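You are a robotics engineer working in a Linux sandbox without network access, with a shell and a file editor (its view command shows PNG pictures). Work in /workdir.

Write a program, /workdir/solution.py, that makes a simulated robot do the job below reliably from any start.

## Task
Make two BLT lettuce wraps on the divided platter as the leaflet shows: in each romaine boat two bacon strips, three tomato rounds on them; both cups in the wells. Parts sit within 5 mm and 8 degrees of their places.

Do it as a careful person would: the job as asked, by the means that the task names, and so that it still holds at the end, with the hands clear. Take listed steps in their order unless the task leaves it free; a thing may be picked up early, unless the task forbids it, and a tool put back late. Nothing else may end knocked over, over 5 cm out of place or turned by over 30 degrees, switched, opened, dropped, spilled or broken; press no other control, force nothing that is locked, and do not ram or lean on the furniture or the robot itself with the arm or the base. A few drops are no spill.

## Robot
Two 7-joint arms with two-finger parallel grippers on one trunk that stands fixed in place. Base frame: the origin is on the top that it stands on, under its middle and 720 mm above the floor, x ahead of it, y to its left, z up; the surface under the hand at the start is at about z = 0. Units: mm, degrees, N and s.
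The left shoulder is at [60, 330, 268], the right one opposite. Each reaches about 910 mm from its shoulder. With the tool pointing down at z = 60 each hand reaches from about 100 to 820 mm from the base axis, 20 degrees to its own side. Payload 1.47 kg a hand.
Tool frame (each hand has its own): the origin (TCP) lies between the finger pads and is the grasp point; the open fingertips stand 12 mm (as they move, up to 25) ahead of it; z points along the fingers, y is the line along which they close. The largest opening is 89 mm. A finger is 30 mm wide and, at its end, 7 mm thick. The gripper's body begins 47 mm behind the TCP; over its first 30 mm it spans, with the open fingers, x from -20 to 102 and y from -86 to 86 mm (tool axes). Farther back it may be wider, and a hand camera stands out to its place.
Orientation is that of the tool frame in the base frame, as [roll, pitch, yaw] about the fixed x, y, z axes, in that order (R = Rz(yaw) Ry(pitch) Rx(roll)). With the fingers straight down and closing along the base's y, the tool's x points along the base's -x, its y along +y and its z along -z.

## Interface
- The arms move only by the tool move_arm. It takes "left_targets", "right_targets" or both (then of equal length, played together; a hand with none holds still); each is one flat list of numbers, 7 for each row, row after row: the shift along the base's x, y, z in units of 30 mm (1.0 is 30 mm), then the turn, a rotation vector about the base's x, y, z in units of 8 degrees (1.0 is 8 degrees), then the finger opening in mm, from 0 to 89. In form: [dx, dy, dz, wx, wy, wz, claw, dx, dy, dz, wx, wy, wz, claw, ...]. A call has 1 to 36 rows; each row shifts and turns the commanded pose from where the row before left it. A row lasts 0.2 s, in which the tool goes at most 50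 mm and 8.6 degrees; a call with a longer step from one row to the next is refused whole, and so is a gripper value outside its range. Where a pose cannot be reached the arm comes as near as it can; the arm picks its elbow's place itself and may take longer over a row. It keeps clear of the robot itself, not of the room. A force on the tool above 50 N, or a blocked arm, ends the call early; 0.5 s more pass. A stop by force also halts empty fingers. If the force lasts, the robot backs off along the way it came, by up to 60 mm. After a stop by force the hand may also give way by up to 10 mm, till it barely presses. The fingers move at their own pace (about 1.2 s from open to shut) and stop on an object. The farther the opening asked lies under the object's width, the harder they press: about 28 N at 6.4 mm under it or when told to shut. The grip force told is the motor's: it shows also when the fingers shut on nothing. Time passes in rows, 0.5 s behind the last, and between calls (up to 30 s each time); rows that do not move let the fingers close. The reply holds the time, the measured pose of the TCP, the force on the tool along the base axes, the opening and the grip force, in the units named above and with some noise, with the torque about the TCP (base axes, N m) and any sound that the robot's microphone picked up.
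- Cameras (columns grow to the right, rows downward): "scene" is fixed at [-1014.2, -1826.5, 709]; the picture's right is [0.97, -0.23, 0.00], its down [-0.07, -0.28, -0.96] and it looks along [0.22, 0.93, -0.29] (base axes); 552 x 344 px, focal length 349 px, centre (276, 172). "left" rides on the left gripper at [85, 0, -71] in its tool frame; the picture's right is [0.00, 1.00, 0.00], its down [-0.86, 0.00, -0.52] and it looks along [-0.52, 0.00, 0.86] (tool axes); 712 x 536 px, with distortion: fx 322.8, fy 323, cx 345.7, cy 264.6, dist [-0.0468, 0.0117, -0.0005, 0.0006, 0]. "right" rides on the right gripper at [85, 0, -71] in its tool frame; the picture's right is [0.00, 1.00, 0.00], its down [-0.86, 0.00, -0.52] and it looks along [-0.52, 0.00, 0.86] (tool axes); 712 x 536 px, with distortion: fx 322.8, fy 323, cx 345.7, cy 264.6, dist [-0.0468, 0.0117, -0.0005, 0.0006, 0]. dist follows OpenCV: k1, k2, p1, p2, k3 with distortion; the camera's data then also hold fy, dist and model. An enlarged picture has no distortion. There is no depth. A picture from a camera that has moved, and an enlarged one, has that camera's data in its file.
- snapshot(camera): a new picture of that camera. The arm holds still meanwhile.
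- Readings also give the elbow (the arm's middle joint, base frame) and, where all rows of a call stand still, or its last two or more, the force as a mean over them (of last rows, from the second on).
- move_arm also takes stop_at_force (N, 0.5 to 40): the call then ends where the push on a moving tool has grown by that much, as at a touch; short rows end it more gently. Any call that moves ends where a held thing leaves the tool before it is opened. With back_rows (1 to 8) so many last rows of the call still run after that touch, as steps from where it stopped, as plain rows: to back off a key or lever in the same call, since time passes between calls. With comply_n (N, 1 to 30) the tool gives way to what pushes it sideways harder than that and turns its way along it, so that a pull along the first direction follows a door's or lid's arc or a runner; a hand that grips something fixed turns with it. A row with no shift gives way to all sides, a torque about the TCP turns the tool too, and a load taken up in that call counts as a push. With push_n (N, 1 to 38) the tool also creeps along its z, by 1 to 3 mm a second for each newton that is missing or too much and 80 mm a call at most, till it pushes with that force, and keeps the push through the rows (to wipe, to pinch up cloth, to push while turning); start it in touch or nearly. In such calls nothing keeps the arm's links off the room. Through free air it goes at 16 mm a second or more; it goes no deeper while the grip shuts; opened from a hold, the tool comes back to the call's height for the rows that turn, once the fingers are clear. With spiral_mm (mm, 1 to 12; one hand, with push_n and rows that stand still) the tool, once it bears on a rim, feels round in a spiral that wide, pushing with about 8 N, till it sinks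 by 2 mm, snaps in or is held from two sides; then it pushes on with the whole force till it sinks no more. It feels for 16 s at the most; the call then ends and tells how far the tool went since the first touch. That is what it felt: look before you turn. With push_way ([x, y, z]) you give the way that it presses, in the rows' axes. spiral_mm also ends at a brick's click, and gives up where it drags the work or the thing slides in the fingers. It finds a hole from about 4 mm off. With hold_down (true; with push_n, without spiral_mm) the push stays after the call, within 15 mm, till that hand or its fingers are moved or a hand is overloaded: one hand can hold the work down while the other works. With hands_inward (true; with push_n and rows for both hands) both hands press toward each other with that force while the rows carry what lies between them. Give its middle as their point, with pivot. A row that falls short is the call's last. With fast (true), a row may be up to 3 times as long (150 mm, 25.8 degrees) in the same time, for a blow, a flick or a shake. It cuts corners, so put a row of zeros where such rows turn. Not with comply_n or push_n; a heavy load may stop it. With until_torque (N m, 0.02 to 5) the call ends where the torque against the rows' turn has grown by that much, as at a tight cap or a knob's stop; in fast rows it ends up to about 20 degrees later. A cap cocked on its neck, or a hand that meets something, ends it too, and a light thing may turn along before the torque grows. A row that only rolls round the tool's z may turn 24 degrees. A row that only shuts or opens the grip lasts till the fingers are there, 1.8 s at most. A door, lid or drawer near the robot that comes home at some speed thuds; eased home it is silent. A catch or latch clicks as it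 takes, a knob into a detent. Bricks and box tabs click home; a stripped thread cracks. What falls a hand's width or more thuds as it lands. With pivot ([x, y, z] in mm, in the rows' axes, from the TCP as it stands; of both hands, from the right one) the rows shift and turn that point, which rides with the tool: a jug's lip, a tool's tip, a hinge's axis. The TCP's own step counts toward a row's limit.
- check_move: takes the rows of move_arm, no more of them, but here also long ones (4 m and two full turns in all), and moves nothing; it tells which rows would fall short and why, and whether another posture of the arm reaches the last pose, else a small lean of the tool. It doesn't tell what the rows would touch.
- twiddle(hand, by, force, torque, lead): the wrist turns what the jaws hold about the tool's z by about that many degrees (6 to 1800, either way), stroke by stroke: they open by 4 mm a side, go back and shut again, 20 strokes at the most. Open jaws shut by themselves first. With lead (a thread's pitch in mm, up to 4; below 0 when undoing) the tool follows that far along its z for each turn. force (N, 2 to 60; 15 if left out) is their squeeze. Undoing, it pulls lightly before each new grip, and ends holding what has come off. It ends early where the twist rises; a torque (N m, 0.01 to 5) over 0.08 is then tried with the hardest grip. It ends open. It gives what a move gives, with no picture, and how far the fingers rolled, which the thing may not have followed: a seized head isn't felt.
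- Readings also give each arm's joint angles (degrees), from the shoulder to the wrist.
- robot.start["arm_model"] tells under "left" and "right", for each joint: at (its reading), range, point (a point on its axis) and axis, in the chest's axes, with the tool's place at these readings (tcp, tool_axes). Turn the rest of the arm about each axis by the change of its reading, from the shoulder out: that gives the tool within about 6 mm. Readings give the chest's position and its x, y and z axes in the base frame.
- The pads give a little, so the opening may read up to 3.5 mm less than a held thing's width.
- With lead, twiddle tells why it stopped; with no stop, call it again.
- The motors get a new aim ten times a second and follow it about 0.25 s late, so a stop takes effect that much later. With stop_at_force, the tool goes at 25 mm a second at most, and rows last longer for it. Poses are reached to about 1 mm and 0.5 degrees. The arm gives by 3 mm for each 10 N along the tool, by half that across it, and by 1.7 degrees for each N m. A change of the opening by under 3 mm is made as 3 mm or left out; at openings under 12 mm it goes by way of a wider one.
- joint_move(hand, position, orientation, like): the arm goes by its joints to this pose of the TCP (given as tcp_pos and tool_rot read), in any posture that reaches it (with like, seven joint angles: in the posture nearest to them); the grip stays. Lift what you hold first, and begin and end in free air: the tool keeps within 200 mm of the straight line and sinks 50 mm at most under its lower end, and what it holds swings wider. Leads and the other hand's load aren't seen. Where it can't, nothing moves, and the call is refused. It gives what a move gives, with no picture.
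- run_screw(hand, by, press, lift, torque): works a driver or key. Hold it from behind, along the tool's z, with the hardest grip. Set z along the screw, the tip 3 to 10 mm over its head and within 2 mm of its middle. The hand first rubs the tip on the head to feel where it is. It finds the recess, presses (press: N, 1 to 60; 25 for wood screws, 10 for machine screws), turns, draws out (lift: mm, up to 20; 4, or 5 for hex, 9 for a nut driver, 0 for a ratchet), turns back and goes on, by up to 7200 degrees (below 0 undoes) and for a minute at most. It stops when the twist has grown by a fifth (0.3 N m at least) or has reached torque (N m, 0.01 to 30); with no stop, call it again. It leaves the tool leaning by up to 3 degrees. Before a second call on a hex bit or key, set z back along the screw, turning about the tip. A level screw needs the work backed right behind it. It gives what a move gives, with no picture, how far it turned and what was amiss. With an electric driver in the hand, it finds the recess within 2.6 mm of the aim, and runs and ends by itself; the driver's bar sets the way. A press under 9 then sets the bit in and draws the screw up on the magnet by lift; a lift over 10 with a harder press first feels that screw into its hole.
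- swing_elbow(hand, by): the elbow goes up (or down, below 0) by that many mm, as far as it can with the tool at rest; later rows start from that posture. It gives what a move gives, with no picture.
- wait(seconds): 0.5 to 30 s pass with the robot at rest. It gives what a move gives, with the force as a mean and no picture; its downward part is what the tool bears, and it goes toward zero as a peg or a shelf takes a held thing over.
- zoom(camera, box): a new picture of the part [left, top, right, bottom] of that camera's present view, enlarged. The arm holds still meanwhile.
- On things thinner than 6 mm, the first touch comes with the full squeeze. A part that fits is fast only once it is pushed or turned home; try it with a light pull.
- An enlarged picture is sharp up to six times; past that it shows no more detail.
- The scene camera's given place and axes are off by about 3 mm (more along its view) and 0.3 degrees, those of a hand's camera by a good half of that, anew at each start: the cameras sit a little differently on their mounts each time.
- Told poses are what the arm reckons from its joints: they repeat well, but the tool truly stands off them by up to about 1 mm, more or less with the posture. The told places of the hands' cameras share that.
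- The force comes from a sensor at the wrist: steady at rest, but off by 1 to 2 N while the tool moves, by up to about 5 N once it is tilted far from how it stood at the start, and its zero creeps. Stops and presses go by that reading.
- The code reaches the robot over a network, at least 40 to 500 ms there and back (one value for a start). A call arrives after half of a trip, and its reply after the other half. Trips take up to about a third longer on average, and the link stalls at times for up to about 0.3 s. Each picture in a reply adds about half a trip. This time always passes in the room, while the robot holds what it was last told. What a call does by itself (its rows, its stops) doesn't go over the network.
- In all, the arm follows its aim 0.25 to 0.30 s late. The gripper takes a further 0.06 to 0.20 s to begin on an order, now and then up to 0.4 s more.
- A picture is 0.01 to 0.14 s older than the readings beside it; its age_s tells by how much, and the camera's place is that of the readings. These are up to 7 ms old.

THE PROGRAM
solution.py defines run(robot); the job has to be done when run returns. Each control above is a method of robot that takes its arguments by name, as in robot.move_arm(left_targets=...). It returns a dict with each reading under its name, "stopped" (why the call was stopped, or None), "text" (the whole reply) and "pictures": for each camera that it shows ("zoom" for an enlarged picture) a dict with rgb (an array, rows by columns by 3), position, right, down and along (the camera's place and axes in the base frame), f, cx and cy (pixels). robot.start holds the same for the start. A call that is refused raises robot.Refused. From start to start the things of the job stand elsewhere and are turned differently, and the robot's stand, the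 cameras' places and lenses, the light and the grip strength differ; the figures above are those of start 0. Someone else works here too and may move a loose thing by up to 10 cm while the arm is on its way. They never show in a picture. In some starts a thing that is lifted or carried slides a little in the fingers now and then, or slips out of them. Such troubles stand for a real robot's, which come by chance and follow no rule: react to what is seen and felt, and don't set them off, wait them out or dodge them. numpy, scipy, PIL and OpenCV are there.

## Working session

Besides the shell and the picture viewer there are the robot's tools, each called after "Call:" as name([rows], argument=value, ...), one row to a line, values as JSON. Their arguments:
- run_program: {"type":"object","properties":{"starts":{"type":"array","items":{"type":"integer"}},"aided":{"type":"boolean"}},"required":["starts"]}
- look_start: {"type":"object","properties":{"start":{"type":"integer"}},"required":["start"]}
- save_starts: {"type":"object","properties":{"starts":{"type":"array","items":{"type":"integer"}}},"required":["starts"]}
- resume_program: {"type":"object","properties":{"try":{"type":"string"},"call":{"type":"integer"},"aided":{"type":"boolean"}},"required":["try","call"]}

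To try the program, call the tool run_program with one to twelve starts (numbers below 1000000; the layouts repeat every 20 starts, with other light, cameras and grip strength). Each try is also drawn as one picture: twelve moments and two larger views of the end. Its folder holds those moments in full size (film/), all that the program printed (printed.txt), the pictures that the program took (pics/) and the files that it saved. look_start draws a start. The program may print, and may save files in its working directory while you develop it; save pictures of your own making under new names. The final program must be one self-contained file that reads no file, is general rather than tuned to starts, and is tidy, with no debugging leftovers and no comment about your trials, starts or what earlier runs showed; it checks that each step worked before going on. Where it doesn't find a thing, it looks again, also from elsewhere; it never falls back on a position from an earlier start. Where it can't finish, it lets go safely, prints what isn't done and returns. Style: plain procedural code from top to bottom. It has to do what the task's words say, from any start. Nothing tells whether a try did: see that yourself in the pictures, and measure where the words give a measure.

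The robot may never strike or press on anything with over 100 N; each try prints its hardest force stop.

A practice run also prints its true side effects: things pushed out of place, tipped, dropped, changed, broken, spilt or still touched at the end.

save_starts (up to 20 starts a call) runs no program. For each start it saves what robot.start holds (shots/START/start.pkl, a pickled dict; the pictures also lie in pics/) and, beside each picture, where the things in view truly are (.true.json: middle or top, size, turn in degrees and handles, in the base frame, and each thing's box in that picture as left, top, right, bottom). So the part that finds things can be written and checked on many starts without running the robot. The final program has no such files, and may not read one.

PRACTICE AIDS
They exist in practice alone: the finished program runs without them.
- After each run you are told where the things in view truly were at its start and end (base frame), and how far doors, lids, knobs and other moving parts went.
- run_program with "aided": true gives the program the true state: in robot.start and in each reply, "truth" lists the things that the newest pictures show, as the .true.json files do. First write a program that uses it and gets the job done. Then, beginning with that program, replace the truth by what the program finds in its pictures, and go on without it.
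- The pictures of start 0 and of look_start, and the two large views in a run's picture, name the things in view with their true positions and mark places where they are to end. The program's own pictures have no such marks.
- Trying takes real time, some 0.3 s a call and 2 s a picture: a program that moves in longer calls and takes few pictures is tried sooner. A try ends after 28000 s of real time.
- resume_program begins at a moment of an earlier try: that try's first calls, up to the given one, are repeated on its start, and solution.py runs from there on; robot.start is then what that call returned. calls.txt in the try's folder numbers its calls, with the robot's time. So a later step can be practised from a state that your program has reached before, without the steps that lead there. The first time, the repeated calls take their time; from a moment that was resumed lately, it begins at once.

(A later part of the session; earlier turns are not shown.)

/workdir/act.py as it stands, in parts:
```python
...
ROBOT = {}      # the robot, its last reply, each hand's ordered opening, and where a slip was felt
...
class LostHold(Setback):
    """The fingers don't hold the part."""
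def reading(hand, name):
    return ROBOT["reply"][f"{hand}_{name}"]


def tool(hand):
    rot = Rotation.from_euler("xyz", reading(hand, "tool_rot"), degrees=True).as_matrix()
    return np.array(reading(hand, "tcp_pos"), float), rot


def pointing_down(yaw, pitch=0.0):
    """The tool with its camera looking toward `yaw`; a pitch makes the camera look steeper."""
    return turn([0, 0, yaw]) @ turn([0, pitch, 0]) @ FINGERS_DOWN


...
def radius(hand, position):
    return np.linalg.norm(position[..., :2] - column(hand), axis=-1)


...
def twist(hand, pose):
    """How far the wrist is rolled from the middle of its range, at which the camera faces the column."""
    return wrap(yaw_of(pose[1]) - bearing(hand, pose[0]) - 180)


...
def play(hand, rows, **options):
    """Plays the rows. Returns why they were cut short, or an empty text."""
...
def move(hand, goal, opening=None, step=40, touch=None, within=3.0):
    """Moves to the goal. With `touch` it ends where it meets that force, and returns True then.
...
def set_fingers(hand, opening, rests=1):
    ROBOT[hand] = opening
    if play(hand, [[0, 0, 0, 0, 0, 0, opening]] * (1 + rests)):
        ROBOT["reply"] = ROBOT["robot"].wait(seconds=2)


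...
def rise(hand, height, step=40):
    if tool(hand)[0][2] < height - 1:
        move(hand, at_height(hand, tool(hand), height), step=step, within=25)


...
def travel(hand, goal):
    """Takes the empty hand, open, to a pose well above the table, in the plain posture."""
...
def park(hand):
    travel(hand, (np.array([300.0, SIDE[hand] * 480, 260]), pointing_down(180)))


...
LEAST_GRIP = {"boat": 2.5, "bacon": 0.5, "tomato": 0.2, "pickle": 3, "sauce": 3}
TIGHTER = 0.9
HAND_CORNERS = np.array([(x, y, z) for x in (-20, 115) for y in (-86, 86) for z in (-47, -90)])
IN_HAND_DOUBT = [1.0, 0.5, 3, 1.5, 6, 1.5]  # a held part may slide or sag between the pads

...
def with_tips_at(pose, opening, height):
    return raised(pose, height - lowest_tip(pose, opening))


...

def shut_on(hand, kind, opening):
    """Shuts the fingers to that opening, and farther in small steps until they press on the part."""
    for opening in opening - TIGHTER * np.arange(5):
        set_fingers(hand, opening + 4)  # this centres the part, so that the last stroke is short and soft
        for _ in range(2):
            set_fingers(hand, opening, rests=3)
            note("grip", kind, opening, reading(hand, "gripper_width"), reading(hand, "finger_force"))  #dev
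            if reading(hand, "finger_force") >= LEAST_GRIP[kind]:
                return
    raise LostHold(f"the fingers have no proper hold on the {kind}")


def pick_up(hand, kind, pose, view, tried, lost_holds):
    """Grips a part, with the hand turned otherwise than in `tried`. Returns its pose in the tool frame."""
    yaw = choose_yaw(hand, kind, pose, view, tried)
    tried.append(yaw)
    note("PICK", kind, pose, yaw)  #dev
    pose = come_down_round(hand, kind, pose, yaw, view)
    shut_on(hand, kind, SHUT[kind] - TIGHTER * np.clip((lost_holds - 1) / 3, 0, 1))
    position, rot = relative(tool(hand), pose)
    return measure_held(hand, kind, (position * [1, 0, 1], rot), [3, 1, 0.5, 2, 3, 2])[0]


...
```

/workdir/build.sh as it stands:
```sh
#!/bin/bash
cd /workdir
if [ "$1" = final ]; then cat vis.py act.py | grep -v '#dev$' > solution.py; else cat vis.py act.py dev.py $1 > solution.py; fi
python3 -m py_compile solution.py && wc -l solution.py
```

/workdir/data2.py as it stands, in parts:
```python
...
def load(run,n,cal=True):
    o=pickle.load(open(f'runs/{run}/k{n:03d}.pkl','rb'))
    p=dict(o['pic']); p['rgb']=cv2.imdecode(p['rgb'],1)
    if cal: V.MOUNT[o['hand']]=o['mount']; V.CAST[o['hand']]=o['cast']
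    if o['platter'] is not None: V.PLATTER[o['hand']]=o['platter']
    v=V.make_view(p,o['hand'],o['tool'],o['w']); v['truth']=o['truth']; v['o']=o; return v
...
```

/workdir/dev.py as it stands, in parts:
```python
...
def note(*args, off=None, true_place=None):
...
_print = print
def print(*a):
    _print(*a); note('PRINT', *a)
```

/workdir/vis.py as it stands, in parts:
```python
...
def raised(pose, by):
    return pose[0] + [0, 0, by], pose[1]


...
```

Call:
run_program(starts=[211,26,32], aided=true)

```text
start 211: the program ran to its end; ended at 760 s after 413 calls; force stops 0; side effects: none; picture: runs/038_start211/film.png
truly, at the start (base frame, mm): romaine boat middle [320.0, 414.0, 20.0], turned -96.0 degrees; crisp bacon strip middle [377.0, -295.0, 18.0], turned 0.0 degrees; crisp bacon strip middle [439.0, -295.0, 18.0], turned 0.0 degrees; roma tomato round middle [307.0, -239.0, 12.0], turned 76.0 degrees; roma tomato round middle [288.0, -302.0, 12.0], turned -95.0 degrees; roma tomato round middle [288.0, -405.0, 12.0], turned -92.0 degrees; romaine boat middle [352.0, 235.0, 21.0], turned -88.0 degrees; crisp bacon strip middle [377.0, -435.0, 18.0], turned 0.0 degrees; crisp bacon strip middle [439.0, -435.0, 18.0], turned 0.0 degrees; roma tomato round middle [317.0, -473.0, 12.0], turned -90.0 degrees; roma tomato round middle [214.0, -299.0, 11.0], turned -16.0 degrees; roma tomato round middle [206.0, -411.0, 9.0], turned -1.0 degrees; pickle cup middle [221.0, 166.0, 25.0], turned -88.0 degrees; green prep board middle [319.0, 262.0, 4.0], turned -88.0 degrees; divided platter middle [335.0, -50.0, 7.0], turned -90.0 degrees; lettuce wrap leaflet middle [606.0, 42.0, 133.0], turned -87.0 degrees
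truly, at the end (base frame, mm): romaine boat middle [320.0, 414.0, 20.0], turned -96.0 degrees; crisp bacon strip middle [377.0, -295.0, 18.0], turned 0.0 degrees; crisp bacon strip middle [439.0, -295.0, 18.0], turned 0.0 degrees; roma tomato round middle [307.0, -239.0, 12.0], turned 76.0 degrees; roma tomato round middle [288.0, -302.0, 12.0], turned -95.0 degrees; roma tomato round middle [288.0, -405.0, 12.0], turned -92.0 degrees; romaine boat middle [352.0, 235.0, 21.0], turned -88.0 degrees; crisp bacon strip middle [377.0, -435.0, 18.0], turned 0.0 degrees; crisp bacon strip middle [439.0, -435.0, 18.0], turned 0.0 degrees; roma tomato round middle [317.0, -473.0, 12.0], turned -90.0 degrees; roma tomato round middle [214.0, -299.0, 11.0], turned -16.0 degrees; roma tomato round middle [206.0, -411.0, 9.0], turned -1.0 degrees; pickle cup middle [221.0, 166.0, 25.0], turned -88.0 degrees; green prep board middle [319.0, 262.0, 4.0], turned -88.0 degrees; divided platter middle [335.0, -50.0, 7.0], turned -90.0 degrees; lettuce wrap leaflet middle [606.0, 42.0, 133.0], turned -87.0 degrees
3.1 0 []
3.6 0 []
4.5 0 []
10 0 []

start 26: the program ran to its end; ended at 656 s after 413 calls; force stops 0; side effects: none; picture: runs/038_start26/film.png
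truly, at the start (base frame, mm): romaine boat middle [459.0, 278.0, 21.0], turned -74.0 degrees; crisp bacon strip middle [369.0, -396.0, 18.0], turned -1.0 degrees; crisp bacon strip middle [431.0, -397.0, 18.0], turned -1.0 degrees; roma tomato round middle [310.0, -357.0, 12.0], turned -91.0 degrees; roma tomato round middle [309.0, -429.0, 12.0], turned -91.0 degrees; roma tomato round middle [308.0, -501.0, 12.0], turned -91.0 degrees; romaine boat middle [367.0, 128.0, 21.0], turned -90.0 degrees; crisp bacon strip middle [367.0, -536.0, 18.0], turned -1.0 degrees; crisp bacon strip middle [429.0, -537.0, 18.0], turned -1.0 degrees; roma tomato round middle [259.0, -569.0, 12.0], turned -56.0 degrees; roma tomato round middle [241.0, -392.0, 12.0], turned -91.0 degrees; roma tomato round middle [240.0, -464.0, 12.0], turned -91.0 degrees; special sauce cup middle [234.0, 190.0, 25.0], turned -90.0 degrees; pickle cup middle [213.0, 61.0, 25.0], turned 58.0 degrees; green prep board middle [335.0, 156.0, 4.0], turned -90.0 degrees; lettuce wrap leaflet middle [604.0, -198.0, 133.0], turned -88.0 degrees
truly, at the end (base frame, mm): romaine boat middle [459.0, 278.0, 21.0], turned -74.0 degrees; crisp bacon strip middle [369.0, -396.0, 18.0], turned -1.0 degrees; crisp bacon strip middle [431.0, -397.0, 18.0], turned -1.0 degrees; roma tomato round middle [310.0, -357.0, 12.0], turned -91.0 degrees; roma tomato round middle [309.0, -429.0, 12.0], turned -91.0 degrees; roma tomato round middle [308.0, -501.0, 12.0], turned -91.0 degrees; romaine boat middle [367.0, 128.0, 21.0], turned -90.0 degrees; crisp bacon strip middle [367.0, -536.0, 18.0], turned -1.0 degrees; crisp bacon strip middle [429.0, -537.0, 18.0], turned -1.0 degrees; roma tomato round middle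 [259.0, -569.0, 12.0], turned -56.0 degrees; roma tomato round middle [241.0, -392.0, 12.0], turned -91.0 degrees; roma tomato round middle [240.0, -464.0, 12.0], turned -91.0 degrees; special sauce cup middle [234.0, 190.0, 25.0], turned -90.0 degrees; pickle cup middle [213.0, 61.0, 25.0], turned 58.0 degrees; green prep board middle [335.0, 156.0, 4.0], turned -90.0 degrees; lettuce wrap leaflet middle [604.0, -198.0, 133.0], turned -88.0 degrees
3.1 0 []
3.6 0 []
4.5 0 []
10 0 []

start 32: the program ran to its end; ended at 757 s after 413 calls; force stops 0; side effects: none; picture: runs/038_start32/film.png
truly, at the start (base frame, mm): romaine boat middle [397.0, 374.0, 21.0], turned 92.0 degrees; crisp bacon strip middle [385.0, -331.0, 18.0], turned -9.0 degrees; crisp bacon strip middle [446.0, -341.0, 18.0], turned -9.0 degrees; roma tomato round middle [328.0, -265.0, 12.0], turned 3.0 degrees; roma tomato round middle [320.0, -355.0, 12.0], turned -99.0 degrees; roma tomato round middle [304.0, -478.0, 12.0], turned 146.0 degrees; romaine boat middle [441.0, 264.0, 21.0], turned -89.0 degrees; crisp bacon strip middle [362.0, -469.0, 18.0], turned -9.0 degrees; crisp bacon strip middle [423.0, -479.0, 18.0], turned -9.0 degrees; roma tomato round middle [227.0, -443.0, 12.0], turned -143.0 degrees; roma tomato round middle [259.0, -308.0, 12.0], turned -99.0 degrees; roma tomato round middle [247.0, -379.0, 12.0], turned -99.0 degrees; special sauce cup middle [248.0, 298.0, 25.0], turned -90.0 degrees; pickle cup middle [248.0, 173.0, 25.0], turned -90.0 degrees; green prep board middle [350.0, 265.0, 4.0], turned -90.0 degrees; divided platter middle [335.0, -50.0, 7.0], turned -90.0 degrees
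truly, at the end (base frame, mm): romaine boat middle [397.0, 374.0, 21.0], turned 92.0 degrees; crisp bacon strip middle [385.0, -331.0, 18.0], turned -9.0 degrees; crisp bacon strip middle [446.0, -341.0, 18.0], turned -9.0 degrees; roma tomato round middle [328.0, -265.0, 12.0], turned 3.0 degrees; roma tomato round middle [320.0, -355.0, 12.0], turned -99.0 degrees; roma tomato round middle [304.0, -478.0, 12.0], turned 146.0 degrees; romaine boat middle [441.0, 264.0, 21.0], turned -89.0 degrees; crisp bacon strip middle [362.0, -469.0, 18.0], turned -9.0 degrees; crisp bacon strip middle [423.0, -479.0, 18.0], turned -9.0 degrees; roma tomato round middle [227.0, -443.0, 12.0], turned -143.0 degrees; roma tomato round middle [259.0, -308.0, 12.0], turned -99.0 degrees; roma tomato round middle [247.0, -379.0, 12.0], turned -99.0 degrees; special sauce cup middle [248.0, 298.0, 25.0], turned -90.0 degrees; pickle cup middle [248.0, 173.0, 25.0], turned -90.0 degrees; green prep board middle [350.0, 265.0, 4.0], turned -90.0 degrees; divided platter middle [335.0, -50.0, 7.0], turned -90.0 degrees
3.1 0 []
3.6 0 []
4.5 0 []
10 0 []
```

```bash
cd /workdir
cat > exg.py <<'E'

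def run(robot):
    def go(a, n=2):
        r = robot.move_arm(right_targets=[0, 0, 0, 0, 0, 0, a] * n)
        return r['right_gripper_width']
    for d in (0.5, 1.0, 1.4, 1.6, 2.0, 2.5, 2.9, 3.0, 3.1):
        out = []
        for k in range(2):
            go(48); w0 = go(40); w1 = go(40 - d); w2 = go(40 - d, 4)
            out.append((w0, w1, w2))
        go(32); w0 = go(40); w1 = go(40 - d); w2 = go(40 - d, 4)
        _print(d, out, 'from below', (w0, w1, w2))
    go(48)
    _print([go(40 - 0.5 * k) for k in range(16)])
    go(48); go(40)
    r = robot.move_arm(right_targets=[v for k in range(16) for v in (0, 0, 0.003 * (-1) ** k, 0, 0, 0, 40 - 0.5 * k)])
    _print(r['right_gripper_width'])
E
./build.sh exg.py
```

```text
1199 solution.py
```

Call:
resume_program(try="030_start211", call=114)

```text
start 211: the program ran to its end; ended at 404 s after 128 calls; force stops 0; side effects: none; picture: runs/039_start211/film.png
truly, at the start (base frame, mm): romaine boat middle [320.0, 414.0, 20.0], turned -96.0 degrees; crisp bacon strip middle [377.0, -295.0, 18.0], turned 0.0 degrees; crisp bacon strip middle [439.0, -295.0, 18.0], turned 0.0 degrees; roma tomato round middle [307.0, -239.0, 12.0], turned 76.0 degrees; roma tomato round middle [288.0, -302.0, 12.0], turned -95.0 degrees; roma tomato round middle [288.0, -405.0, 12.0], turned -92.0 degrees; romaine boat middle [352.0, 235.0, 21.0], turned -88.0 degrees; crisp bacon strip middle [377.0, -435.0, 18.0], turned 0.0 degrees; crisp bacon strip middle [439.0, -435.0, 18.0], turned 0.0 degrees; roma tomato round middle [317.0, -473.0, 12.0], turned -90.0 degrees; roma tomato round middle [214.0, -299.0, 11.0], turned -16.0 degrees; roma tomato round middle [206.0, -411.0, 9.0], turned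 -1.0 degrees; pickle cup middle [221.0, 166.0, 25.0], turned -88.0 degrees; green prep board middle [319.0, 262.0, 4.0], turned -88.0 degrees; divided platter middle [335.0, -50.0, 7.0], turned -90.0 degrees; lettuce wrap leaflet middle [606.0, 42.0, 133.0], turned -87.0 degrees
truly, at the end (base frame, mm): romaine boat middle [335.0, 47.0, 19.0], turned -93.0 degrees; crisp bacon strip middle [439.0, -295.0, 18.0], turned 0.0 degrees; roma tomato round middle [307.0, -239.0, 12.0], turned 76.0 degrees; roma tomato round middle [288.0, -302.0, 12.0], turned -95.0 degrees; roma tomato round middle [288.0, -405.0, 12.0], turned -92.0 degrees; romaine boat middle [336.0, -147.0, 19.0], turned -90.0 degrees; crisp bacon strip middle [377.0, -435.0, 18.0], turned 0.0 degrees; crisp bacon strip middle [439.0, -435.0, 18.0], turned 0.0 degrees; roma tomato round middle [317.0, -473.0, 12.0], turned -90.0 degrees; roma tomato round middle [214.0, -299.0, 11.0], turned -16.0 degrees; roma tomato round middle [206.0, -411.0, 9.0], turned -1.0 degrees; special sauce cup middle [216.0, 291.0, 25.0], turned -88.0 degrees; pickle cup middle [221.0, 166.0, 25.0], turned -88.0 degrees; bacon rack board middle [345.0, -365.0, 8.0], turned -90.0 degrees; green prep board middle [319.0, 262.0, 4.0], turned -88.0 degrees; folded t-shirt middle [314.0, -788.0, 10.0], turned -91.0 degrees
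0.5 [(40.3, 40.3, 40.3), (40.3, 40.3, 40.3)] from below (40.3, 40.3, 40.3)
1.0 [(40.3, 40.3, 40.3), (40.3, 40.3, 40.3)] from below (40.3, 40.3, 40.3)
1.4 [(40.3, 40.3, 40.3), (40.3, 40.3, 40.3)] from below (40.3, 40.3, 40.3)
1.6 [(40.3, 37.2, 37.2), (40.3, 37.2, 37.2)] from below (40.3, 37.2, 37.2)
2.0 [(40.3, 37.2, 37.2), (40.3, 37.2, 37.2)] from below (40.3, 37.2, 37.2)
2.5 [(40.3, 37.2, 37.2), (39.9, 37.2, 37.2)] from below (39.9, 37.2, 37.2)
2.9 [(39.9, 37.2, 37.2), (39.9, 37.2, 37.2)] from below (39.9, 37.2, 37.2)
3.0 [(39.9, 37.2, 37.2), (39.9, 37.2, 37.2)] from below (39.9, 37.2, 37.2)
3.1 [(39.9, 37.2, 37.2), (39.9, 37.2, 37.2)] from below (39.9, 37.2, 37.2)
[39.9, 39.9, 39.9, 39.9, 37.2, 37.2, 37.2, 37.2, 37.2, 37.2, 34.0, 34.0, 34.0, 34.0, 34.0, 34.0]
34.0
```

```bash
cd /workdir; cat > exg.py <<'E'

def run(robot):
    import collections
    ROBOT.update(robot=robot, reply=robot.start, left=89, right=89, slip=None)
    hand = 'right'
    def go(a, n=1):
        ROBOT[hand] = a
        s = play(hand, [[0, 0, 0, 0, 0, 0, a]] * n)
        return reading(hand, 'gripper_width'), reading(hand, 'finger_force'), bool(s)
    park('left')
    strips = {}
    for y in (-250, -450):
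        travel(hand, (np.array([400, y, 300.]), pointing_down(180, 15)))
        for t in robot.snapshot(camera=hand)['truth']:
            if t['name'] == 'crisp bacon strip' and t['tilt'] < 2 and radius(hand, np.array(t['centre'])) > 230:
                strips[tuple(np.round(np.array(t['centre'][:2]) / 30))] = t
    count = collections.Counter(); events = collections.Counter(); k = 0
    log = open('ev.txt', 'a')
    for t in list(strips.values()) * 3:
        if k >= 480: break
        yaw = min((t['yaw'] + 90, t['yaw'] + 270), key=lambda y: abs(twist(hand, (np.array(t['centre']), pointing_down(y)))))
        g = np.array(t['centre'], float), pointing_down(yaw)
        travel(hand, (np.r_[g[0][:2], 130], g[1]))
        move(hand, with_tips_at(g, 40, 30), opening=40, step=20)
        move(hand, with_tips_at(g, 40, 12), step=1, touch=2)
        move(hand, raised(tool(hand), 1.0))
        W = t.get('W', 27.0)
        go(W + 7, 2)
        if 'W' in t:
            for W in np.arange(25, 12, -0.5):
                go(W + 6); go(W + 2); w, f, s = go(W + 0.3, 2)
                if f > 1.5 or s: break
            else:
                rise(hand, 100); continue
        t['W'] = W
        while k < 480:
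            m = k % 4; k += 1
            pre, asked = [(3, -1), (2, -1), (2, 0.3), (9, -1)][m]
            w0, f0, s0 = go(W + pre)
            t0 = ROBOT['reply']['t']
            w, f, s = go(W + asked)
            count[m] += 1
            log.write('%d %.1f %.1f %.1f %.1f %.1f %d %.2f\n' % (m, W, w0, f0, w, f, s, ROBOT['reply']['t'] - t0))
            if s or s0 or abs(w - W) > 1.2:
                events[m] += 1
                _print('event', k, 'm', m, W, 'pre', w0, f0, s0, 'end', w, f, s, round(ROBOT['reply']['t'] - t0, 1))
                robot.wait(seconds=3)
                break
        go(40, 2); rise(hand, 100)
    log.close()
    _print(len(strips), dict(count), dict(events))
E
./build.sh exg.py; python3 - <<'E'
import pickle
k=pickle.load(open('/workdir/runs/030_start211/k030.pkl','rb'))
print([t for t in k['truth'] if 'bacon strip' in t['name']][0])
E
```

```text
1233 solution.py
{'name': 'crisp bacon strip', 'centre': [337.0, 61.0, 11.0], 'size': [27.0, 108.0, 4.0], 'yaw': -90.0, 'tilt': 0, 'foot_top_z': [9.0, 13.0]}
```

Call:
run_program(starts=[211,215,26,32,46,203], aided=true)

```text
start 211: the program ran to its end; ended at 1586 s after 1020 calls; force stops 0; side effects: blt bacon0 broken; blt bacon1 broken; blt bacon2 broken; picture: runs/040_start211/film.png
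truly, at the start (base frame, mm): romaine boat middle [320.0, 414.0, 20.0], turned -96.0 degrees; crisp bacon strip middle [377.0, -295.0, 18.0], turned 0.0 degrees; crisp bacon strip middle [439.0, -295.0, 18.0], turned 0.0 degrees; roma tomato round middle [307.0, -239.0, 12.0], turned 76.0 degrees; roma tomato round middle [288.0, -302.0, 12.0], turned -95.0 degrees; roma tomato round middle [288.0, -405.0, 12.0], turned -92.0 degrees; romaine boat middle [352.0, 235.0, 21.0], turned -88.0 degrees; crisp bacon strip middle [377.0, -435.0, 18.0], turned 0.0 degrees; crisp bacon strip middle [439.0, -435.0, 18.0], turned 0.0 degrees; roma tomato round middle [317.0, -473.0, 12.0], turned -90.0 degrees; roma tomato round middle [214.0, -299.0, 11.0], turned -16.0 degrees; roma tomato round middle [206.0, -411.0, 9.0], turned -1.0 degrees; pickle cup middle [221.0, 166.0, 25.0], turned -88.0 degrees; green prep board middle [319.0, 262.0, 4.0], turned -88.0 degrees; divided platter middle [335.0, -50.0, 7.0], turned -90.0 degrees; lettuce wrap leaflet middle [606.0, 42.0, 133.0], turned -87.0 degrees
truly, at the end (base frame, mm): romaine boat middle [320.0, 414.0, 20.0], turned -96.0 degrees; crisp bacon strip middle [377.0, -296.0, 18.0], turned 0.0 degrees; crisp bacon strip middle [439.0, -295.0, 18.0], turned 0.0 degrees; roma tomato round middle [307.0, -239.0, 12.0], turned 76.0 degrees; roma tomato round middle [288.0, -302.0, 12.0], turned -95.0 degrees; roma tomato round middle [288.0, -405.0, 12.0], turned -92.0 degrees; romaine boat middle [352.0, 235.0, 21.0], turned -88.0 degrees; crisp bacon strip middle [377.0, -433.0, 18.0], turned 0.0 degrees; crisp bacon strip middle [439.0, -434.0, 18.0], turned 0.0 degrees; roma tomato round middle [317.0, -473.0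, 12.0], turned -90.0 degrees; roma tomato round middle [197.0, -299.0, 4.0], turned -13.0 degrees; roma tomato round middle [197.0, -411.0, 4.0], turned -1.0 degrees; pickle cup middle [221.0, 166.0, 25.0], turned -88.0 degrees; bacon rack board middle [345.0, -365.0, 8.0], turned -90.0 degrees; divided platter middle [335.0, -50.0, 7.0], turned -90.0 degrees; green prep board middle [319.0, 262.0, 4.0], turned -88.0 degrees
event 70 m 1 27.0 pre 29.6 0.1 False end 25.2 0.1 False 1.5
event 124 m 3 27.0 pre 35.9 0.1 False end 32.3 1.0 True 2.2
event 345 m 0 27.0 pre 29.6 0.1 False end 23.1 15.9 False 1.6
event 441 m 0 27.0 pre 29.6 0.0 False end 35.3 0.7 False 1.7
4 {0: 120, 1: 120, 2: 120, 3: 120} {1: 1, 3: 1, 0: 2}

start 215: the program ran to its end; ended at 1632 s after 981 calls; force stops 0; side effects: none; picture: runs/040_start215/film.png
truly, at the start (base frame, mm): romaine boat middle [382.0, 459.0, 21.0], turned -90.0 degrees; crisp bacon strip middle [373.0, -195.0, 18.0], turned -2.0 degrees; crisp bacon strip middle [435.0, -197.0, 18.0], turned -2.0 degrees; roma tomato round middle [238.0, -361.0, 12.0], turned 150.0 degrees; roma tomato round middle [230.0, -133.0, 12.0], turned -4.0 degrees; roma tomato round middle [309.0, -299.0, 12.0], turned -92.0 degrees; romaine boat middle [382.0, 337.0, 21.0], turned -90.0 degrees; crisp bacon strip middle [368.0, -335.0, 18.0], turned -2.0 degrees; crisp bacon strip middle [430.0, -337.0, 18.0], turned -2.0 degrees; roma tomato round middle [307.0, -371.0, 12.0], turned -92.0 degrees; roma tomato round middle [246.0, -188.0, 12.0], turned -92.0 degrees; roma tomato round middle [203.0, -281.0, 10.0], turned 136.0 degrees; green prep board middle [350.0, 365.0, 4.0], turned -90.0 degrees; lettuce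 wrap leaflet middle [605.0, 50.0, 133.0], turned -90.0 degrees; divided platter middle [335.0, 50.0, 7.0], turned -90.0 degrees; bacon rack board middle [339.0, -264.0, 8.0], turned -92.0 degrees
truly, at the end (base frame, mm): romaine boat middle [382.0, 459.0, 21.0], turned -90.0 degrees; crisp bacon strip middle [373.0, -195.0, 18.0], turned -2.0 degrees; crisp bacon strip middle [435.0, -201.0, 18.0], turned -2.0 degrees; roma tomato round middle [238.0, -361.0, 12.0], turned 150.0 degrees; roma tomato round middle [230.0, -134.0, 12.0], turned -4.0 degrees; roma tomato round middle [309.0, -299.0, 12.0], turned -92.0 degrees; romaine boat middle [382.0, 337.0, 21.0], turned -90.0 degrees; crisp bacon strip middle [368.0, -335.0, 18.0], turned -2.0 degrees; crisp bacon strip middle [430.0, -337.0, 18.0], turned -2.0 degrees; roma tomato round middle [307.0, -371.0, 12.0], turned -92.0 degrees; roma tomato round middle [246.0, -188.0, 12.0], turned -92.0 degrees; roma tomato round middle [190.0, -280.0, 4.0], turned 138.0 degrees; bacon rack board middle [339.0, -264.0, 8.0], turned -92.0 degrees; divided platter middle [335.0, 50.0, 7.0], turned -90.0 degrees; green prep board middle [350.0, 365.0, 4.0], turned -90.0 degrees; lettuce wrap leaflet middle [605.0, 50.0, 133.0], turned -90.0 degrees
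event 95 m 2 27.0 pre 28.8 0.0 False end 28.8 0.0 False 1.2
4 {0: 120, 1: 120, 2: 120, 3: 120} {2: 1}

start 26: the program ran to its end; ended at 1261 s after 981 calls; force stops 0; side effects: none; picture: runs/040_start26/film.png
truly, at the start (base frame, mm): romaine boat middle [459.0, 278.0, 21.0], turned -74.0 degrees; crisp bacon strip middle [369.0, -396.0, 18.0], turned -1.0 degrees; crisp bacon strip middle [431.0, -397.0, 18.0], turned -1.0 degrees; roma tomato round middle [310.0, -357.0, 12.0], turned -91.0 degrees; roma tomato round middle [309.0, -429.0, 12.0], turned -91.0 degrees; roma tomato round middle [308.0, -501.0, 12.0], turned -91.0 degrees; romaine boat middle [367.0, 128.0, 21.0], turned -90.0 degrees; crisp bacon strip middle [367.0, -536.0, 18.0], turned -1.0 degrees; crisp bacon strip middle [429.0, -537.0, 18.0], turned -1.0 degrees; roma tomato round middle [259.0, -569.0, 12.0], turned -56.0 degrees; roma tomato round middle [241.0, -392.0, 12.0], turned -91.0 degrees; roma tomato round middle [240.0, -464.0, 12.0], turned -91.0 degrees; special sauce cup middle [234.0, 190.0, 25.0], turned -90.0 degrees; pickle cup middle [213.0, 61.0, 25.0], turned 58.0 degrees; green prep board middle [335.0, 156.0, 4.0], turned -90.0 degrees; lettuce wrap leaflet middle [604.0, -198.0, 133.0], turned -88.0 degrees
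truly, at the end (base frame, mm): romaine boat middle [459.0, 278.0, 21.0], turned -74.0 degrees; crisp bacon strip middle [369.0, -394.0, 18.0], turned -1.0 degrees; crisp bacon strip middle [430.0, -393.0, 18.0], turned -1.0 degrees; roma tomato round middle [310.0, -357.0, 12.0], turned -91.0 degrees; roma tomato round middle [309.0, -429.0, 12.0], turned -91.0 degrees; roma tomato round middle [308.0, -501.0, 12.0], turned -91.0 degrees; romaine boat middle [367.0, 128.0, 21.0], turned -90.0 degrees; crisp bacon strip middle [367.0, -536.0, 18.0], turned -1.0 degrees; crisp bacon strip middle [429.0, -537.0, 18.0], turned -1.0 degrees; roma tomato round middle [259.0, -569.0, 12.0], turned -56.0 degrees; roma tomato round middle [241.0, -392.0, 12.0], turned -91.0 degrees; roma tomato round middle [240.0, -464.0, 12.0], turned -91.0 degrees; special sauce cup middle [234.0, 190.0, 25.0], turned -90.0 degrees; pickle cup middle [213.0, 61.0, 25.0], turned 58.0 degrees; bacon rack board middle [336.0, -465.0, 8.0], turned -91.0 degrees; lettuce wrap leaflet middle [604.0, -198.0, 133.0], turned -88.0 degrees
event 176 m 3 27.0 pre 36.0 0.0 False end 25.3 15.3 False 1.7
4 {0: 120, 1: 120, 2: 120, 3: 120} {3: 1}

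start 32: the program ran to its end; ended at 1664 s after 1053 calls; force stops 0; side effects: blt bacon1 broken; blt bacon2 broken; blt bacon3 broken; picture: runs/040_start32/film.png
truly, at the start (base frame, mm): romaine boat middle [397.0, 374.0, 21.0], turned 92.0 degrees; crisp bacon strip middle [385.0, -331.0, 18.0], turned -9.0 degrees; crisp bacon strip middle [446.0, -341.0, 18.0], turned -9.0 degrees; roma tomato round middle [328.0, -265.0, 12.0], turned 3.0 degrees; roma tomato round middle [320.0, -355.0, 12.0], turned -99.0 degrees; roma tomato round middle [304.0, -478.0, 12.0], turned 146.0 degrees; romaine boat middle [441.0, 264.0, 21.0], turned -89.0 degrees; crisp bacon strip middle [362.0, -469.0, 18.0], turned -9.0 degrees; crisp bacon strip middle [423.0, -479.0, 18.0], turned -9.0 degrees; roma tomato round middle [227.0, -443.0, 12.0], turned -143.0 degrees; roma tomato round middle [259.0, -308.0, 12.0], turned -99.0 degrees; roma tomato round middle [247.0, -379.0, 12.0], turned -99.0 degrees; special sauce cup middle [248.0, 298.0, 25.0], turned -90.0 degrees; pickle cup middle [248.0, 173.0, 25.0], turned -90.0 degrees; green prep board middle [350.0, 265.0, 4.0], turned -90.0 degrees; divided platter middle [335.0, -50.0, 7.0], turned -90.0 degrees
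truly, at the end (base frame, mm): romaine boat middle [397.0, 374.0, 21.0], turned 92.0 degrees; crisp bacon strip middle [385.0, -331.0, 18.0], turned -9.0 degrees; crisp bacon strip middle [446.0, -341.0, 18.0], turned -9.0 degrees; roma tomato round middle [328.0, -265.0, 12.0], turned 3.0 degrees; roma tomato round middle [320.0, -355.0, 12.0], turned -99.0 degrees; roma tomato round middle [304.0, -478.0, 12.0], turned 146.0 degrees; romaine boat middle [441.0, 264.0, 21.0], turned -89.0 degrees; crisp bacon strip middle [362.0, -470.0, 18.0], turned -9.0 degrees; crisp bacon strip middle [423.0, -479.0, 18.0], turned -9.0 degrees; roma tomato round middle [227.0, -443.0, 12.0], turned -143.0 degrees; roma tomato round middle [259.0, -308.0, 12.0], turned -99.0 degrees; roma tomato round middle [247.0, -379.0, 12.0], turned -99.0 degrees; special sauce cup middle [248.0, 298.0, 25.0], turned -90.0 degrees; pickle cup middle [248.0, 173.0, 25.0], turned -90.0 degrees; bacon rack board middle [342.0, -395.0, 8.0], turned -99.0 degrees; divided platter middle [335.0, -50.0, 7.0], turned -90.0 degrees
event 89 m 0 27.0 pre 29.5 0.0 False end 35.2 0.7 True 1.8
event 109 m 0 27.0 pre 29.5 0.1 False end 34.8 0.1 False 1.6
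event 256 m 3 27.0 pre 36.0 0.1 False end 30.5 1.8 True 2.1
event 336 m 3 27.0 pre 36.0 0.1 False end 28.0 1.6 True 2.0
event 337 m 0 23.0 pre 24.5 5.0 False end 24.5 7.8 False 1.7
4 {0: 120, 1: 120, 2: 120, 3: 120} {0: 3, 3: 2}

start 46: the program ran to its end; ended at 1325 s after 999 calls; force stops 0; side effects: none; picture: runs/040_start46/film.png
truly, at the start (base frame, mm): romaine boat middle [459.0, 278.0, 21.0], turned -74.0 degrees; crisp bacon strip middle [369.0, -396.0, 18.0], turned -1.0 degrees; crisp bacon strip middle [431.0, -397.0, 18.0], turned -1.0 degrees; roma tomato round middle [310.0, -357.0, 12.0], turned -91.0 degrees; roma tomato round middle [309.0, -429.0, 12.0], turned -91.0 degrees; roma tomato round middle [308.0, -501.0, 12.0], turned -91.0 degrees; romaine boat middle [367.0, 128.0, 21.0], turned -90.0 degrees; crisp bacon strip middle [367.0, -536.0, 18.0], turned -1.0 degrees; crisp bacon strip middle [429.0, -537.0, 18.0], turned -1.0 degrees; roma tomato round middle [260.0, -569.0, 12.0], turned -56.0 degrees; roma tomato round middle [241.0, -392.0, 12.0], turned -91.0 degrees; roma tomato round middle [240.0, -463.0, 12.0], turned -91.0 degrees; pickle cup middle [213.0, 61.0, 25.0], turned 58.0 degrees; lettuce wrap leaflet middle [604.0, -198.0, 133.0], turned -88.0 degrees; divided platter middle [335.0, -150.0, 7.0], turned -90.0 degrees; bacon rack board middle [336.0, -465.0, 8.0], turned -91.0 degrees
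truly, at the end (base frame, mm): romaine boat middle [459.0, 278.0, 21.0], turned -74.0 degrees; crisp bacon strip middle [369.0, -396.0, 18.0], turned -1.0 degrees; crisp bacon strip middle [431.0, -397.0, 18.0], turned -1.0 degrees; roma tomato round middle [310.0, -357.0, 12.0], turned -91.0 degrees; roma tomato round middle [309.0, -429.0, 12.0], turned -91.0 degrees; roma tomato round middle [308.0, -501.0, 12.0], turned -91.0 degrees; romaine boat middle [367.0, 128.0, 21.0], turned -90.0 degrees; crisp bacon strip middle [368.0, -533.0, 18.0], turned -1.0 degrees; crisp bacon strip middle [429.0, -535.0, 18.0], turned -1.0 degrees; roma tomato round middle [260.0, -569.0, 12.0], turned -56.0 degrees; roma tomato round middle [241.0, -392.0, 12.0], turned -91.0 degrees; roma tomato round middle [240.0, -463.0, 12.0], turned -91.0 degrees; special sauce cup middle [234.0, 190.0, 25.0], turned -90.0 degrees; pickle cup middle [213.0, 61.0, 25.0], turned 58.0 degrees; bacon rack board middle [336.0, -465.0, 8.0], turned -91.0 degrees; lettuce wrap leaflet middle [604.0, -198.0, 133.0], turned -88.0 degrees
event 134 m 1 27.0 pre 29.6 0.0 False end 25.6 0.1 True 1.7
event 135 m 2 27.0 pre 28.8 0.1 False end 28.8 0.1 False 0.8
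event 323 m 2 27.0 pre 29.6 0.1 False end 28.4 0.1 False 1.4
4 {0: 120, 1: 120, 2: 120, 3: 120} {1: 1, 2: 2}

start 203: the program ran to its end; ended at 1653 s after 1002 calls; force stops 0; side effects: blt bacon0 broken; blt bacon1 broken; blt bacon2 broken; picture: runs/040_start203/film.png
truly, at the start (base frame, mm): romaine boat middle [360.0, 418.0, 19.0], turned 74.0 degrees; crisp bacon strip middle [377.0, -295.0, 18.0], turned 0.0 degrees; crisp bacon strip middle [439.0, -295.0, 18.0], turned 0.0 degrees; roma tomato round middle [319.0, -271.0, 12.0], turned 171.0 degrees; roma tomato round middle [248.0, -317.0, 12.0], turned 71.0 degrees; roma tomato round middle [317.0, -401.0, 12.0], turned -90.0 degrees; romaine boat middle [384.0, 235.0, 21.0], turned -90.0 degrees; crisp bacon strip middle [377.0, -435.0, 18.0], turned 0.0 degrees; crisp bacon strip middle [439.0, -435.0, 18.0], turned 0.0 degrees; roma tomato round middle [317.0, -473.0, 12.0], turned -90.0 degrees; roma tomato round middle [241.0, -452.0, 12.0], turned -41.0 degrees; special sauce cup middle [251.0, 297.0, 25.0], turned -90.0 degrees; pickle cup middle [224.0, 176.0, 25.0], turned 149.0 degrees; lettuce wrap leaflet middle [605.0, -50.0, 133.0], turned -90.0 degrees; divided platter middle [335.0, -50.0, 7.0], turned -90.0 degrees; bacon rack board middle [345.0, -365.0, 8.0], turned -90.0 degrees
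truly, at the end (base frame, mm): romaine boat middle [360.0, 418.0, 19.0], turned 74.0 degrees; crisp bacon strip middle [377.0, -300.0, 18.0], turned 0.0 degrees; crisp bacon strip middle [439.0, -295.0, 18.0], turned 0.0 degrees; roma tomato round middle [319.0, -271.0, 12.0], turned 171.0 degrees; roma tomato round middle [248.0, -317.0, 12.0], turned 71.0 degrees; roma tomato round middle [317.0, -401.0, 12.0], turned -90.0 degrees; romaine boat middle [384.0, 235.0, 21.0], turned -90.0 degrees; crisp bacon strip middle [377.0, -434.0, 18.0], turned 0.0 degrees; crisp bacon strip middle [439.0, -434.0, 18.0], turned 0.0 degrees; roma tomato round middle [317.0, -473.0, 12.0], turned -90.0 degrees; roma tomato round middle [201.0, -239.0, 8.0], turned 155.0 degrees; roma tomato round middle [241.0, -452.0, 12.0], turned -41.0 degrees; special sauce cup middle [251.0, 297.0, 25.0], turned -90.0 degrees; pickle cup middle [224.0, 176.0, 25.0], turned 149.0 degrees; bacon rack board middle [345.0, -365.0, 8.0], turned -90.0 degrees; green prep board middle [353.0, 263.0, 4.0], turned -90.0 degrees
event 216 m 3 27.0 pre 35.9 0.1 False end 26.8 0.0 True 2.1
event 293 m 0 27.0 pre 29.6 0.0 False end 28.9 0.7 True 1.9
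event 337 m 0 27.0 pre 29.6 0.1 False end 26.0 0.1 True 1.8
4 {0: 120, 1: 120, 2: 120, 3: 120} {3: 1, 0: 2}
```

```bash
cd /workdir
cp exg.py exg_stats.py; cat > exg.py <<'E'

def run(robot):
    r = robot.start
    for dz in (0, 0.001, 0.003, 0.01, 0.02, 0.04):
        r = robot.move_arm(right_targets=[0, 0, 0, 0, 0, 0, 89] * 8); t0 = r['t']
        r = robot.move_arm(right_targets=[0, 0, dz, 0, 0, 0, 32])
        _print(dz, round(r['t'] - t0, 2), r['right_gripper_width'])
E
./build.sh exg.py
```

```text
1189 solution.py
```

Call:
resume_program(try="030_start211", call=1)

```text
start 211: the program ran to its end; ended at 36 s after 12 calls; force stops 0; side effects: none; picture: runs/041_start211/film.png
truly, at the start (base frame, mm): romaine boat middle [320.0, 414.0, 20.0], turned -96.0 degrees; crisp bacon strip middle [377.0, -295.0, 18.0], turned 0.0 degrees; crisp bacon strip middle [439.0, -295.0, 18.0], turned 0.0 degrees; roma tomato round middle [307.0, -239.0, 12.0], turned 76.0 degrees; roma tomato round middle [288.0, -302.0, 12.0], turned -95.0 degrees; roma tomato round middle [288.0, -405.0, 12.0], turned -92.0 degrees; romaine boat middle [352.0, 235.0, 21.0], turned -88.0 degrees; crisp bacon strip middle [377.0, -435.0, 18.0], turned 0.0 degrees; crisp bacon strip middle [439.0, -435.0, 18.0], turned 0.0 degrees; roma tomato round middle [317.0, -473.0, 12.0], turned -90.0 degrees; roma tomato round middle [214.0, -299.0, 11.0], turned -16.0 degrees; roma tomato round middle [206.0, -411.0, 9.0], turned -1.0 degrees; pickle cup middle [221.0, 166.0, 25.0], turned -88.0 degrees; green prep board middle [319.0, 262.0, 4.0], turned -88.0 degrees; divided platter middle [335.0, -50.0, 7.0], turned -90.0 degrees; lettuce wrap leaflet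 middle [606.0, 42.0, 133.0], turned -87.0 degrees
truly, at the end (base frame, mm): romaine boat middle [320.0, 414.0, 20.0], turned -96.0 degrees; crisp bacon strip middle [377.0, -295.0, 18.0], turned 0.0 degrees; crisp bacon strip middle [439.0, -295.0, 18.0], turned 0.0 degrees; roma tomato round middle [307.0, -239.0, 12.0], turned 76.0 degrees; roma tomato round middle [288.0, -302.0, 12.0], turned -95.0 degrees; roma tomato round middle [288.0, -405.0, 12.0], turned -92.0 degrees; romaine boat middle [352.0, 235.0, 21.0], turned -88.0 degrees; crisp bacon strip middle [377.0, -435.0, 18.0], turned 0.0 degrees; crisp bacon strip middle [439.0, -435.0, 18.0], turned 0.0 degrees; roma tomato round middle [317.0, -473.0, 12.0], turned -90.0 degrees; roma tomato round middle [214.0, -299.0, 11.0], turned -16.0 degrees; roma tomato round middle [206.0, -411.0, 9.0], turned -1.0 degrees; pickle cup middle [221.0, 166.0, 25.0], turned -88.0 degrees; divided platter middle [335.0, -50.0, 7.0], turned -90.0 degrees; bacon rack board middle [345.0, -365.0, 8.0], turned -90.0 degrees; lettuce wrap leaflet middle [606.0, 42.0, 133.0], turned -87.0 degrees
0 1.8 31.5
0.001 1.9 31.9
0.003 1.9 31.5
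0.01 2.1 31.5
0.02 1.9 31.9
0.04 1.6 31.5
```

```bash
cd /workdir; grep -h "grip boat" runs/030_*/log.txt | sed -E 's/.*grip boat //' | tr '\n' '|' | cut -c1-700; echo; grep -h "grip tomato" runs/030_*/log.txt | sed -E 's/.*grip tomato //' | tr '\n' '|' | cut -c1-900; echo;  grep -h -E "grip (pickle|sauce)" runs/030_*/log.txt | sed -E 's/.*grip [a-z]* //' | tr '\n' '|' | cut -c1-500
cp act.py act_v4.py; cp vis.py vis_v4.py
python3 - <<'E'
s=open('/workdir/act.py').read()
a=s.index('def shut_on'); b=s.index('def pick_up')
s=s[:a]+'''def shut_on(hand, kind, opening):
    """Shuts the fingers to that opening, and a little farther each time until they press on the part.

    The gripper makes any small change as a whole stroke. The last two strokes are asked for
    in that way, since a longer order can end in a full squeeze.
    """
    for opening in opening - TIGHTER * np.arange(5):
        set_fingers(hand, opening + 2 * STROKE)
        for before in (opening + 2 * STROKE, opening + STROKE):
            set_fingers(hand, before - 0.53 * STROKE, rests=3)
        set_fingers(hand, opening)
        note("grip", kind, opening, reading(hand, "gripper_width"), reading(hand, "finger_force"))  #dev
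        if reading(hand, "finger_force") >= LEAST_GRIP[kind]:
            return
    raise LostHold(f"the fingers have no proper hold on the {kind}")


'''+s[b:]
s=s.replace("TIGHTER = 0.9\n","TIGHTER = 0.9\nSTROKE = 3  # the least change of the opening that the gripper makes\n")
open('/workdir/act.py','w').write(s)
E
cat > exg.py <<'E'

def run(robot):
    import collections
    ROBOT.update(robot=robot, reply=robot.start, left=89, right=89, slip=None)
    hand = 'right'
    park('left')
    strips = {}
    for y in (-250, -450):
        travel(hand, (np.array([400, y, 300.]), pointing_down(180, 15)))
        for t in robot.snapshot(camera=hand)['truth']:
            if t['name'] == 'crisp bacon strip' and t['tilt'] < 2 and radius(hand, np.array(t['centre'])) > 230:
                strips[tuple(np.round(np.array(t['centre'][:2]) / 30))] = t
    k = 0; fs = []; slow = 0
    log = open('ev.txt', 'a')
    for t in list(strips.values()):
        if k >= 280: break
        yaw = min((t['yaw'] + 90, t['yaw'] + 270), key=lambda y: abs(twist(hand, (np.array(t['centre']), pointing_down(y)))))
        g = np.array(t['centre'], float), pointing_down(yaw)
        travel(hand, (np.r_[g[0][:2], 130], g[1]))
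        move(hand, with_tips_at(g, 40, 30), opening=40, step=20)
        move(hand, with_tips_at(g, 40, 12), step=1, touch=2)
        move(hand, raised(tool(hand), 1.0))
        for _ in range(100):
            if k >= 280: break
            k += 1; seq = []
            for a, rests in ((36, 0), (32, 1), (30.41, 3), (27.41, 3), (26, 1))[:4 + (k % 10 == 0)]:
                t0 = ROBOT['reply']['t']; ROBOT[hand] = a
                s = play(hand, [[0, 0, 0, 0, 0, 0, a]] * (1 + rests))
                seq.append((reading(hand, 'gripper_width'), reading(hand, 'finger_force'), bool(s), round(ROBOT['reply']['t'] - t0, 1)))
            log.write(str(seq) + '\n')
            fs.append(seq[-1][1])
            if any(q[2] for q in seq) or abs(seq[-1][0] - 26.7) > 0.7 or seq[-1][1] > 5:
                _print('event', k, seq)
                robot.wait(seconds=3)
                break
        set_fingers(hand, 40); rise(hand, 100)
    log.close()
    _print(len(strips), k, np.percentile(fs, [0, 2, 10, 50, 90, 100]))
E
./build.sh exg.py
```

```text
76.50 79.10 4.60|76.50 78.40 4.50|76.50 78.80 4.80|76.50 77.90 3.80|76.50 79.60 4.30|76.50 79.60 5.00|76.50 79.20 5.40|76.50 78.40 3.00|76.50 79.20 5.90|76.50 77.90 2.90|76.50 79.20 4.70|76.50 79.20 4.80|76.50 79.00 4.80|76.50 78.70 5.30|76.50 78.90 5.20|76.50 78.40 4.90|76.50 78.90 6.00|

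37.60 38.00 1.10|37.60 38.00 0.60|37.60 37.50 1.10|37.60 38.00 0.80|37.60 38.00 0.60|37.60 37.50 0.60|37.60 38.00 0.60|37.60 37.50 1.10|37.60 38.00 0.60|37.60 38.00 0.60|37.60 38.40 1.20|37.60 38.40 0.50|37.60 36.80 1.40|37.60 38.00 0.40|37.60 37.20 0.50|37.60 36.80 1.10|37.60 36.80 0.80|37.60 37.60 0.50|37.60 38.40 0.50|37.60 38.00 1.40|37.60 37.60 0.80|37.60 37.60 0.90|37.60 38.00 0.30|37.60 38.00 0.70|37.60 38.00 0.80|37.60 38.40 1.10|37.60 38.00 0.90|37.60 36.80 1.10|37.60 38.00 0.40|37.60 37.60 0.00|37.60 37.60 0.40|37.60 36.80 1.50|37.60 38.40 0.90|37.60 38.00 0.50|37.60 38.00 1.10|37.60 37.60 1.40|37.60 36.30 1.80|37.60 37.60 0.30|37.60 37.60 0.80|37.60 38.00 0.50|37.60 38.00 0.70|37.60 37.60 0.10|37.60 37.60 1.00|37.60 38.20 1.20|37.60 38.20 0.60|37.60 37.40 0.30|37.60 38.20 1.10|37.60 38.20 0.40|37.60 37.40 1.10|37.60 37.40 1.30|37.60 38.20 0.30|37.60 37.40 0.60|37.60 38.10 0.30

52.00 55.70 16.60|52.00 54.50 17.40|52.00 54.70 17.60|52.00 55.70 18.00|52.00 54.80 17.40|52.00 54.00 17.10|52.00 55.20 16.40|52.00 54.80 5.20|52.00 55.20 5.20|52.00 54.80 5.20|52.00 55.60 16.50|52.00 54.80 17.80|52.00 54.00 17.30|52.00 55.60 16.70|52.00 55.20 16.20|52.00 54.80 17.70|52.00 55.40 15.20|52.00 55.40 14.40|52.00 53.60 17.90|52.00 55.40 14.90|52.00 54.90 18.30|52.00 53.90 17.10|52.00 54.90 18.50|52.00 55.50 17.10|52.00 54.70 14.90|52.00 55.70 14.40|
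1226 solution.py
```

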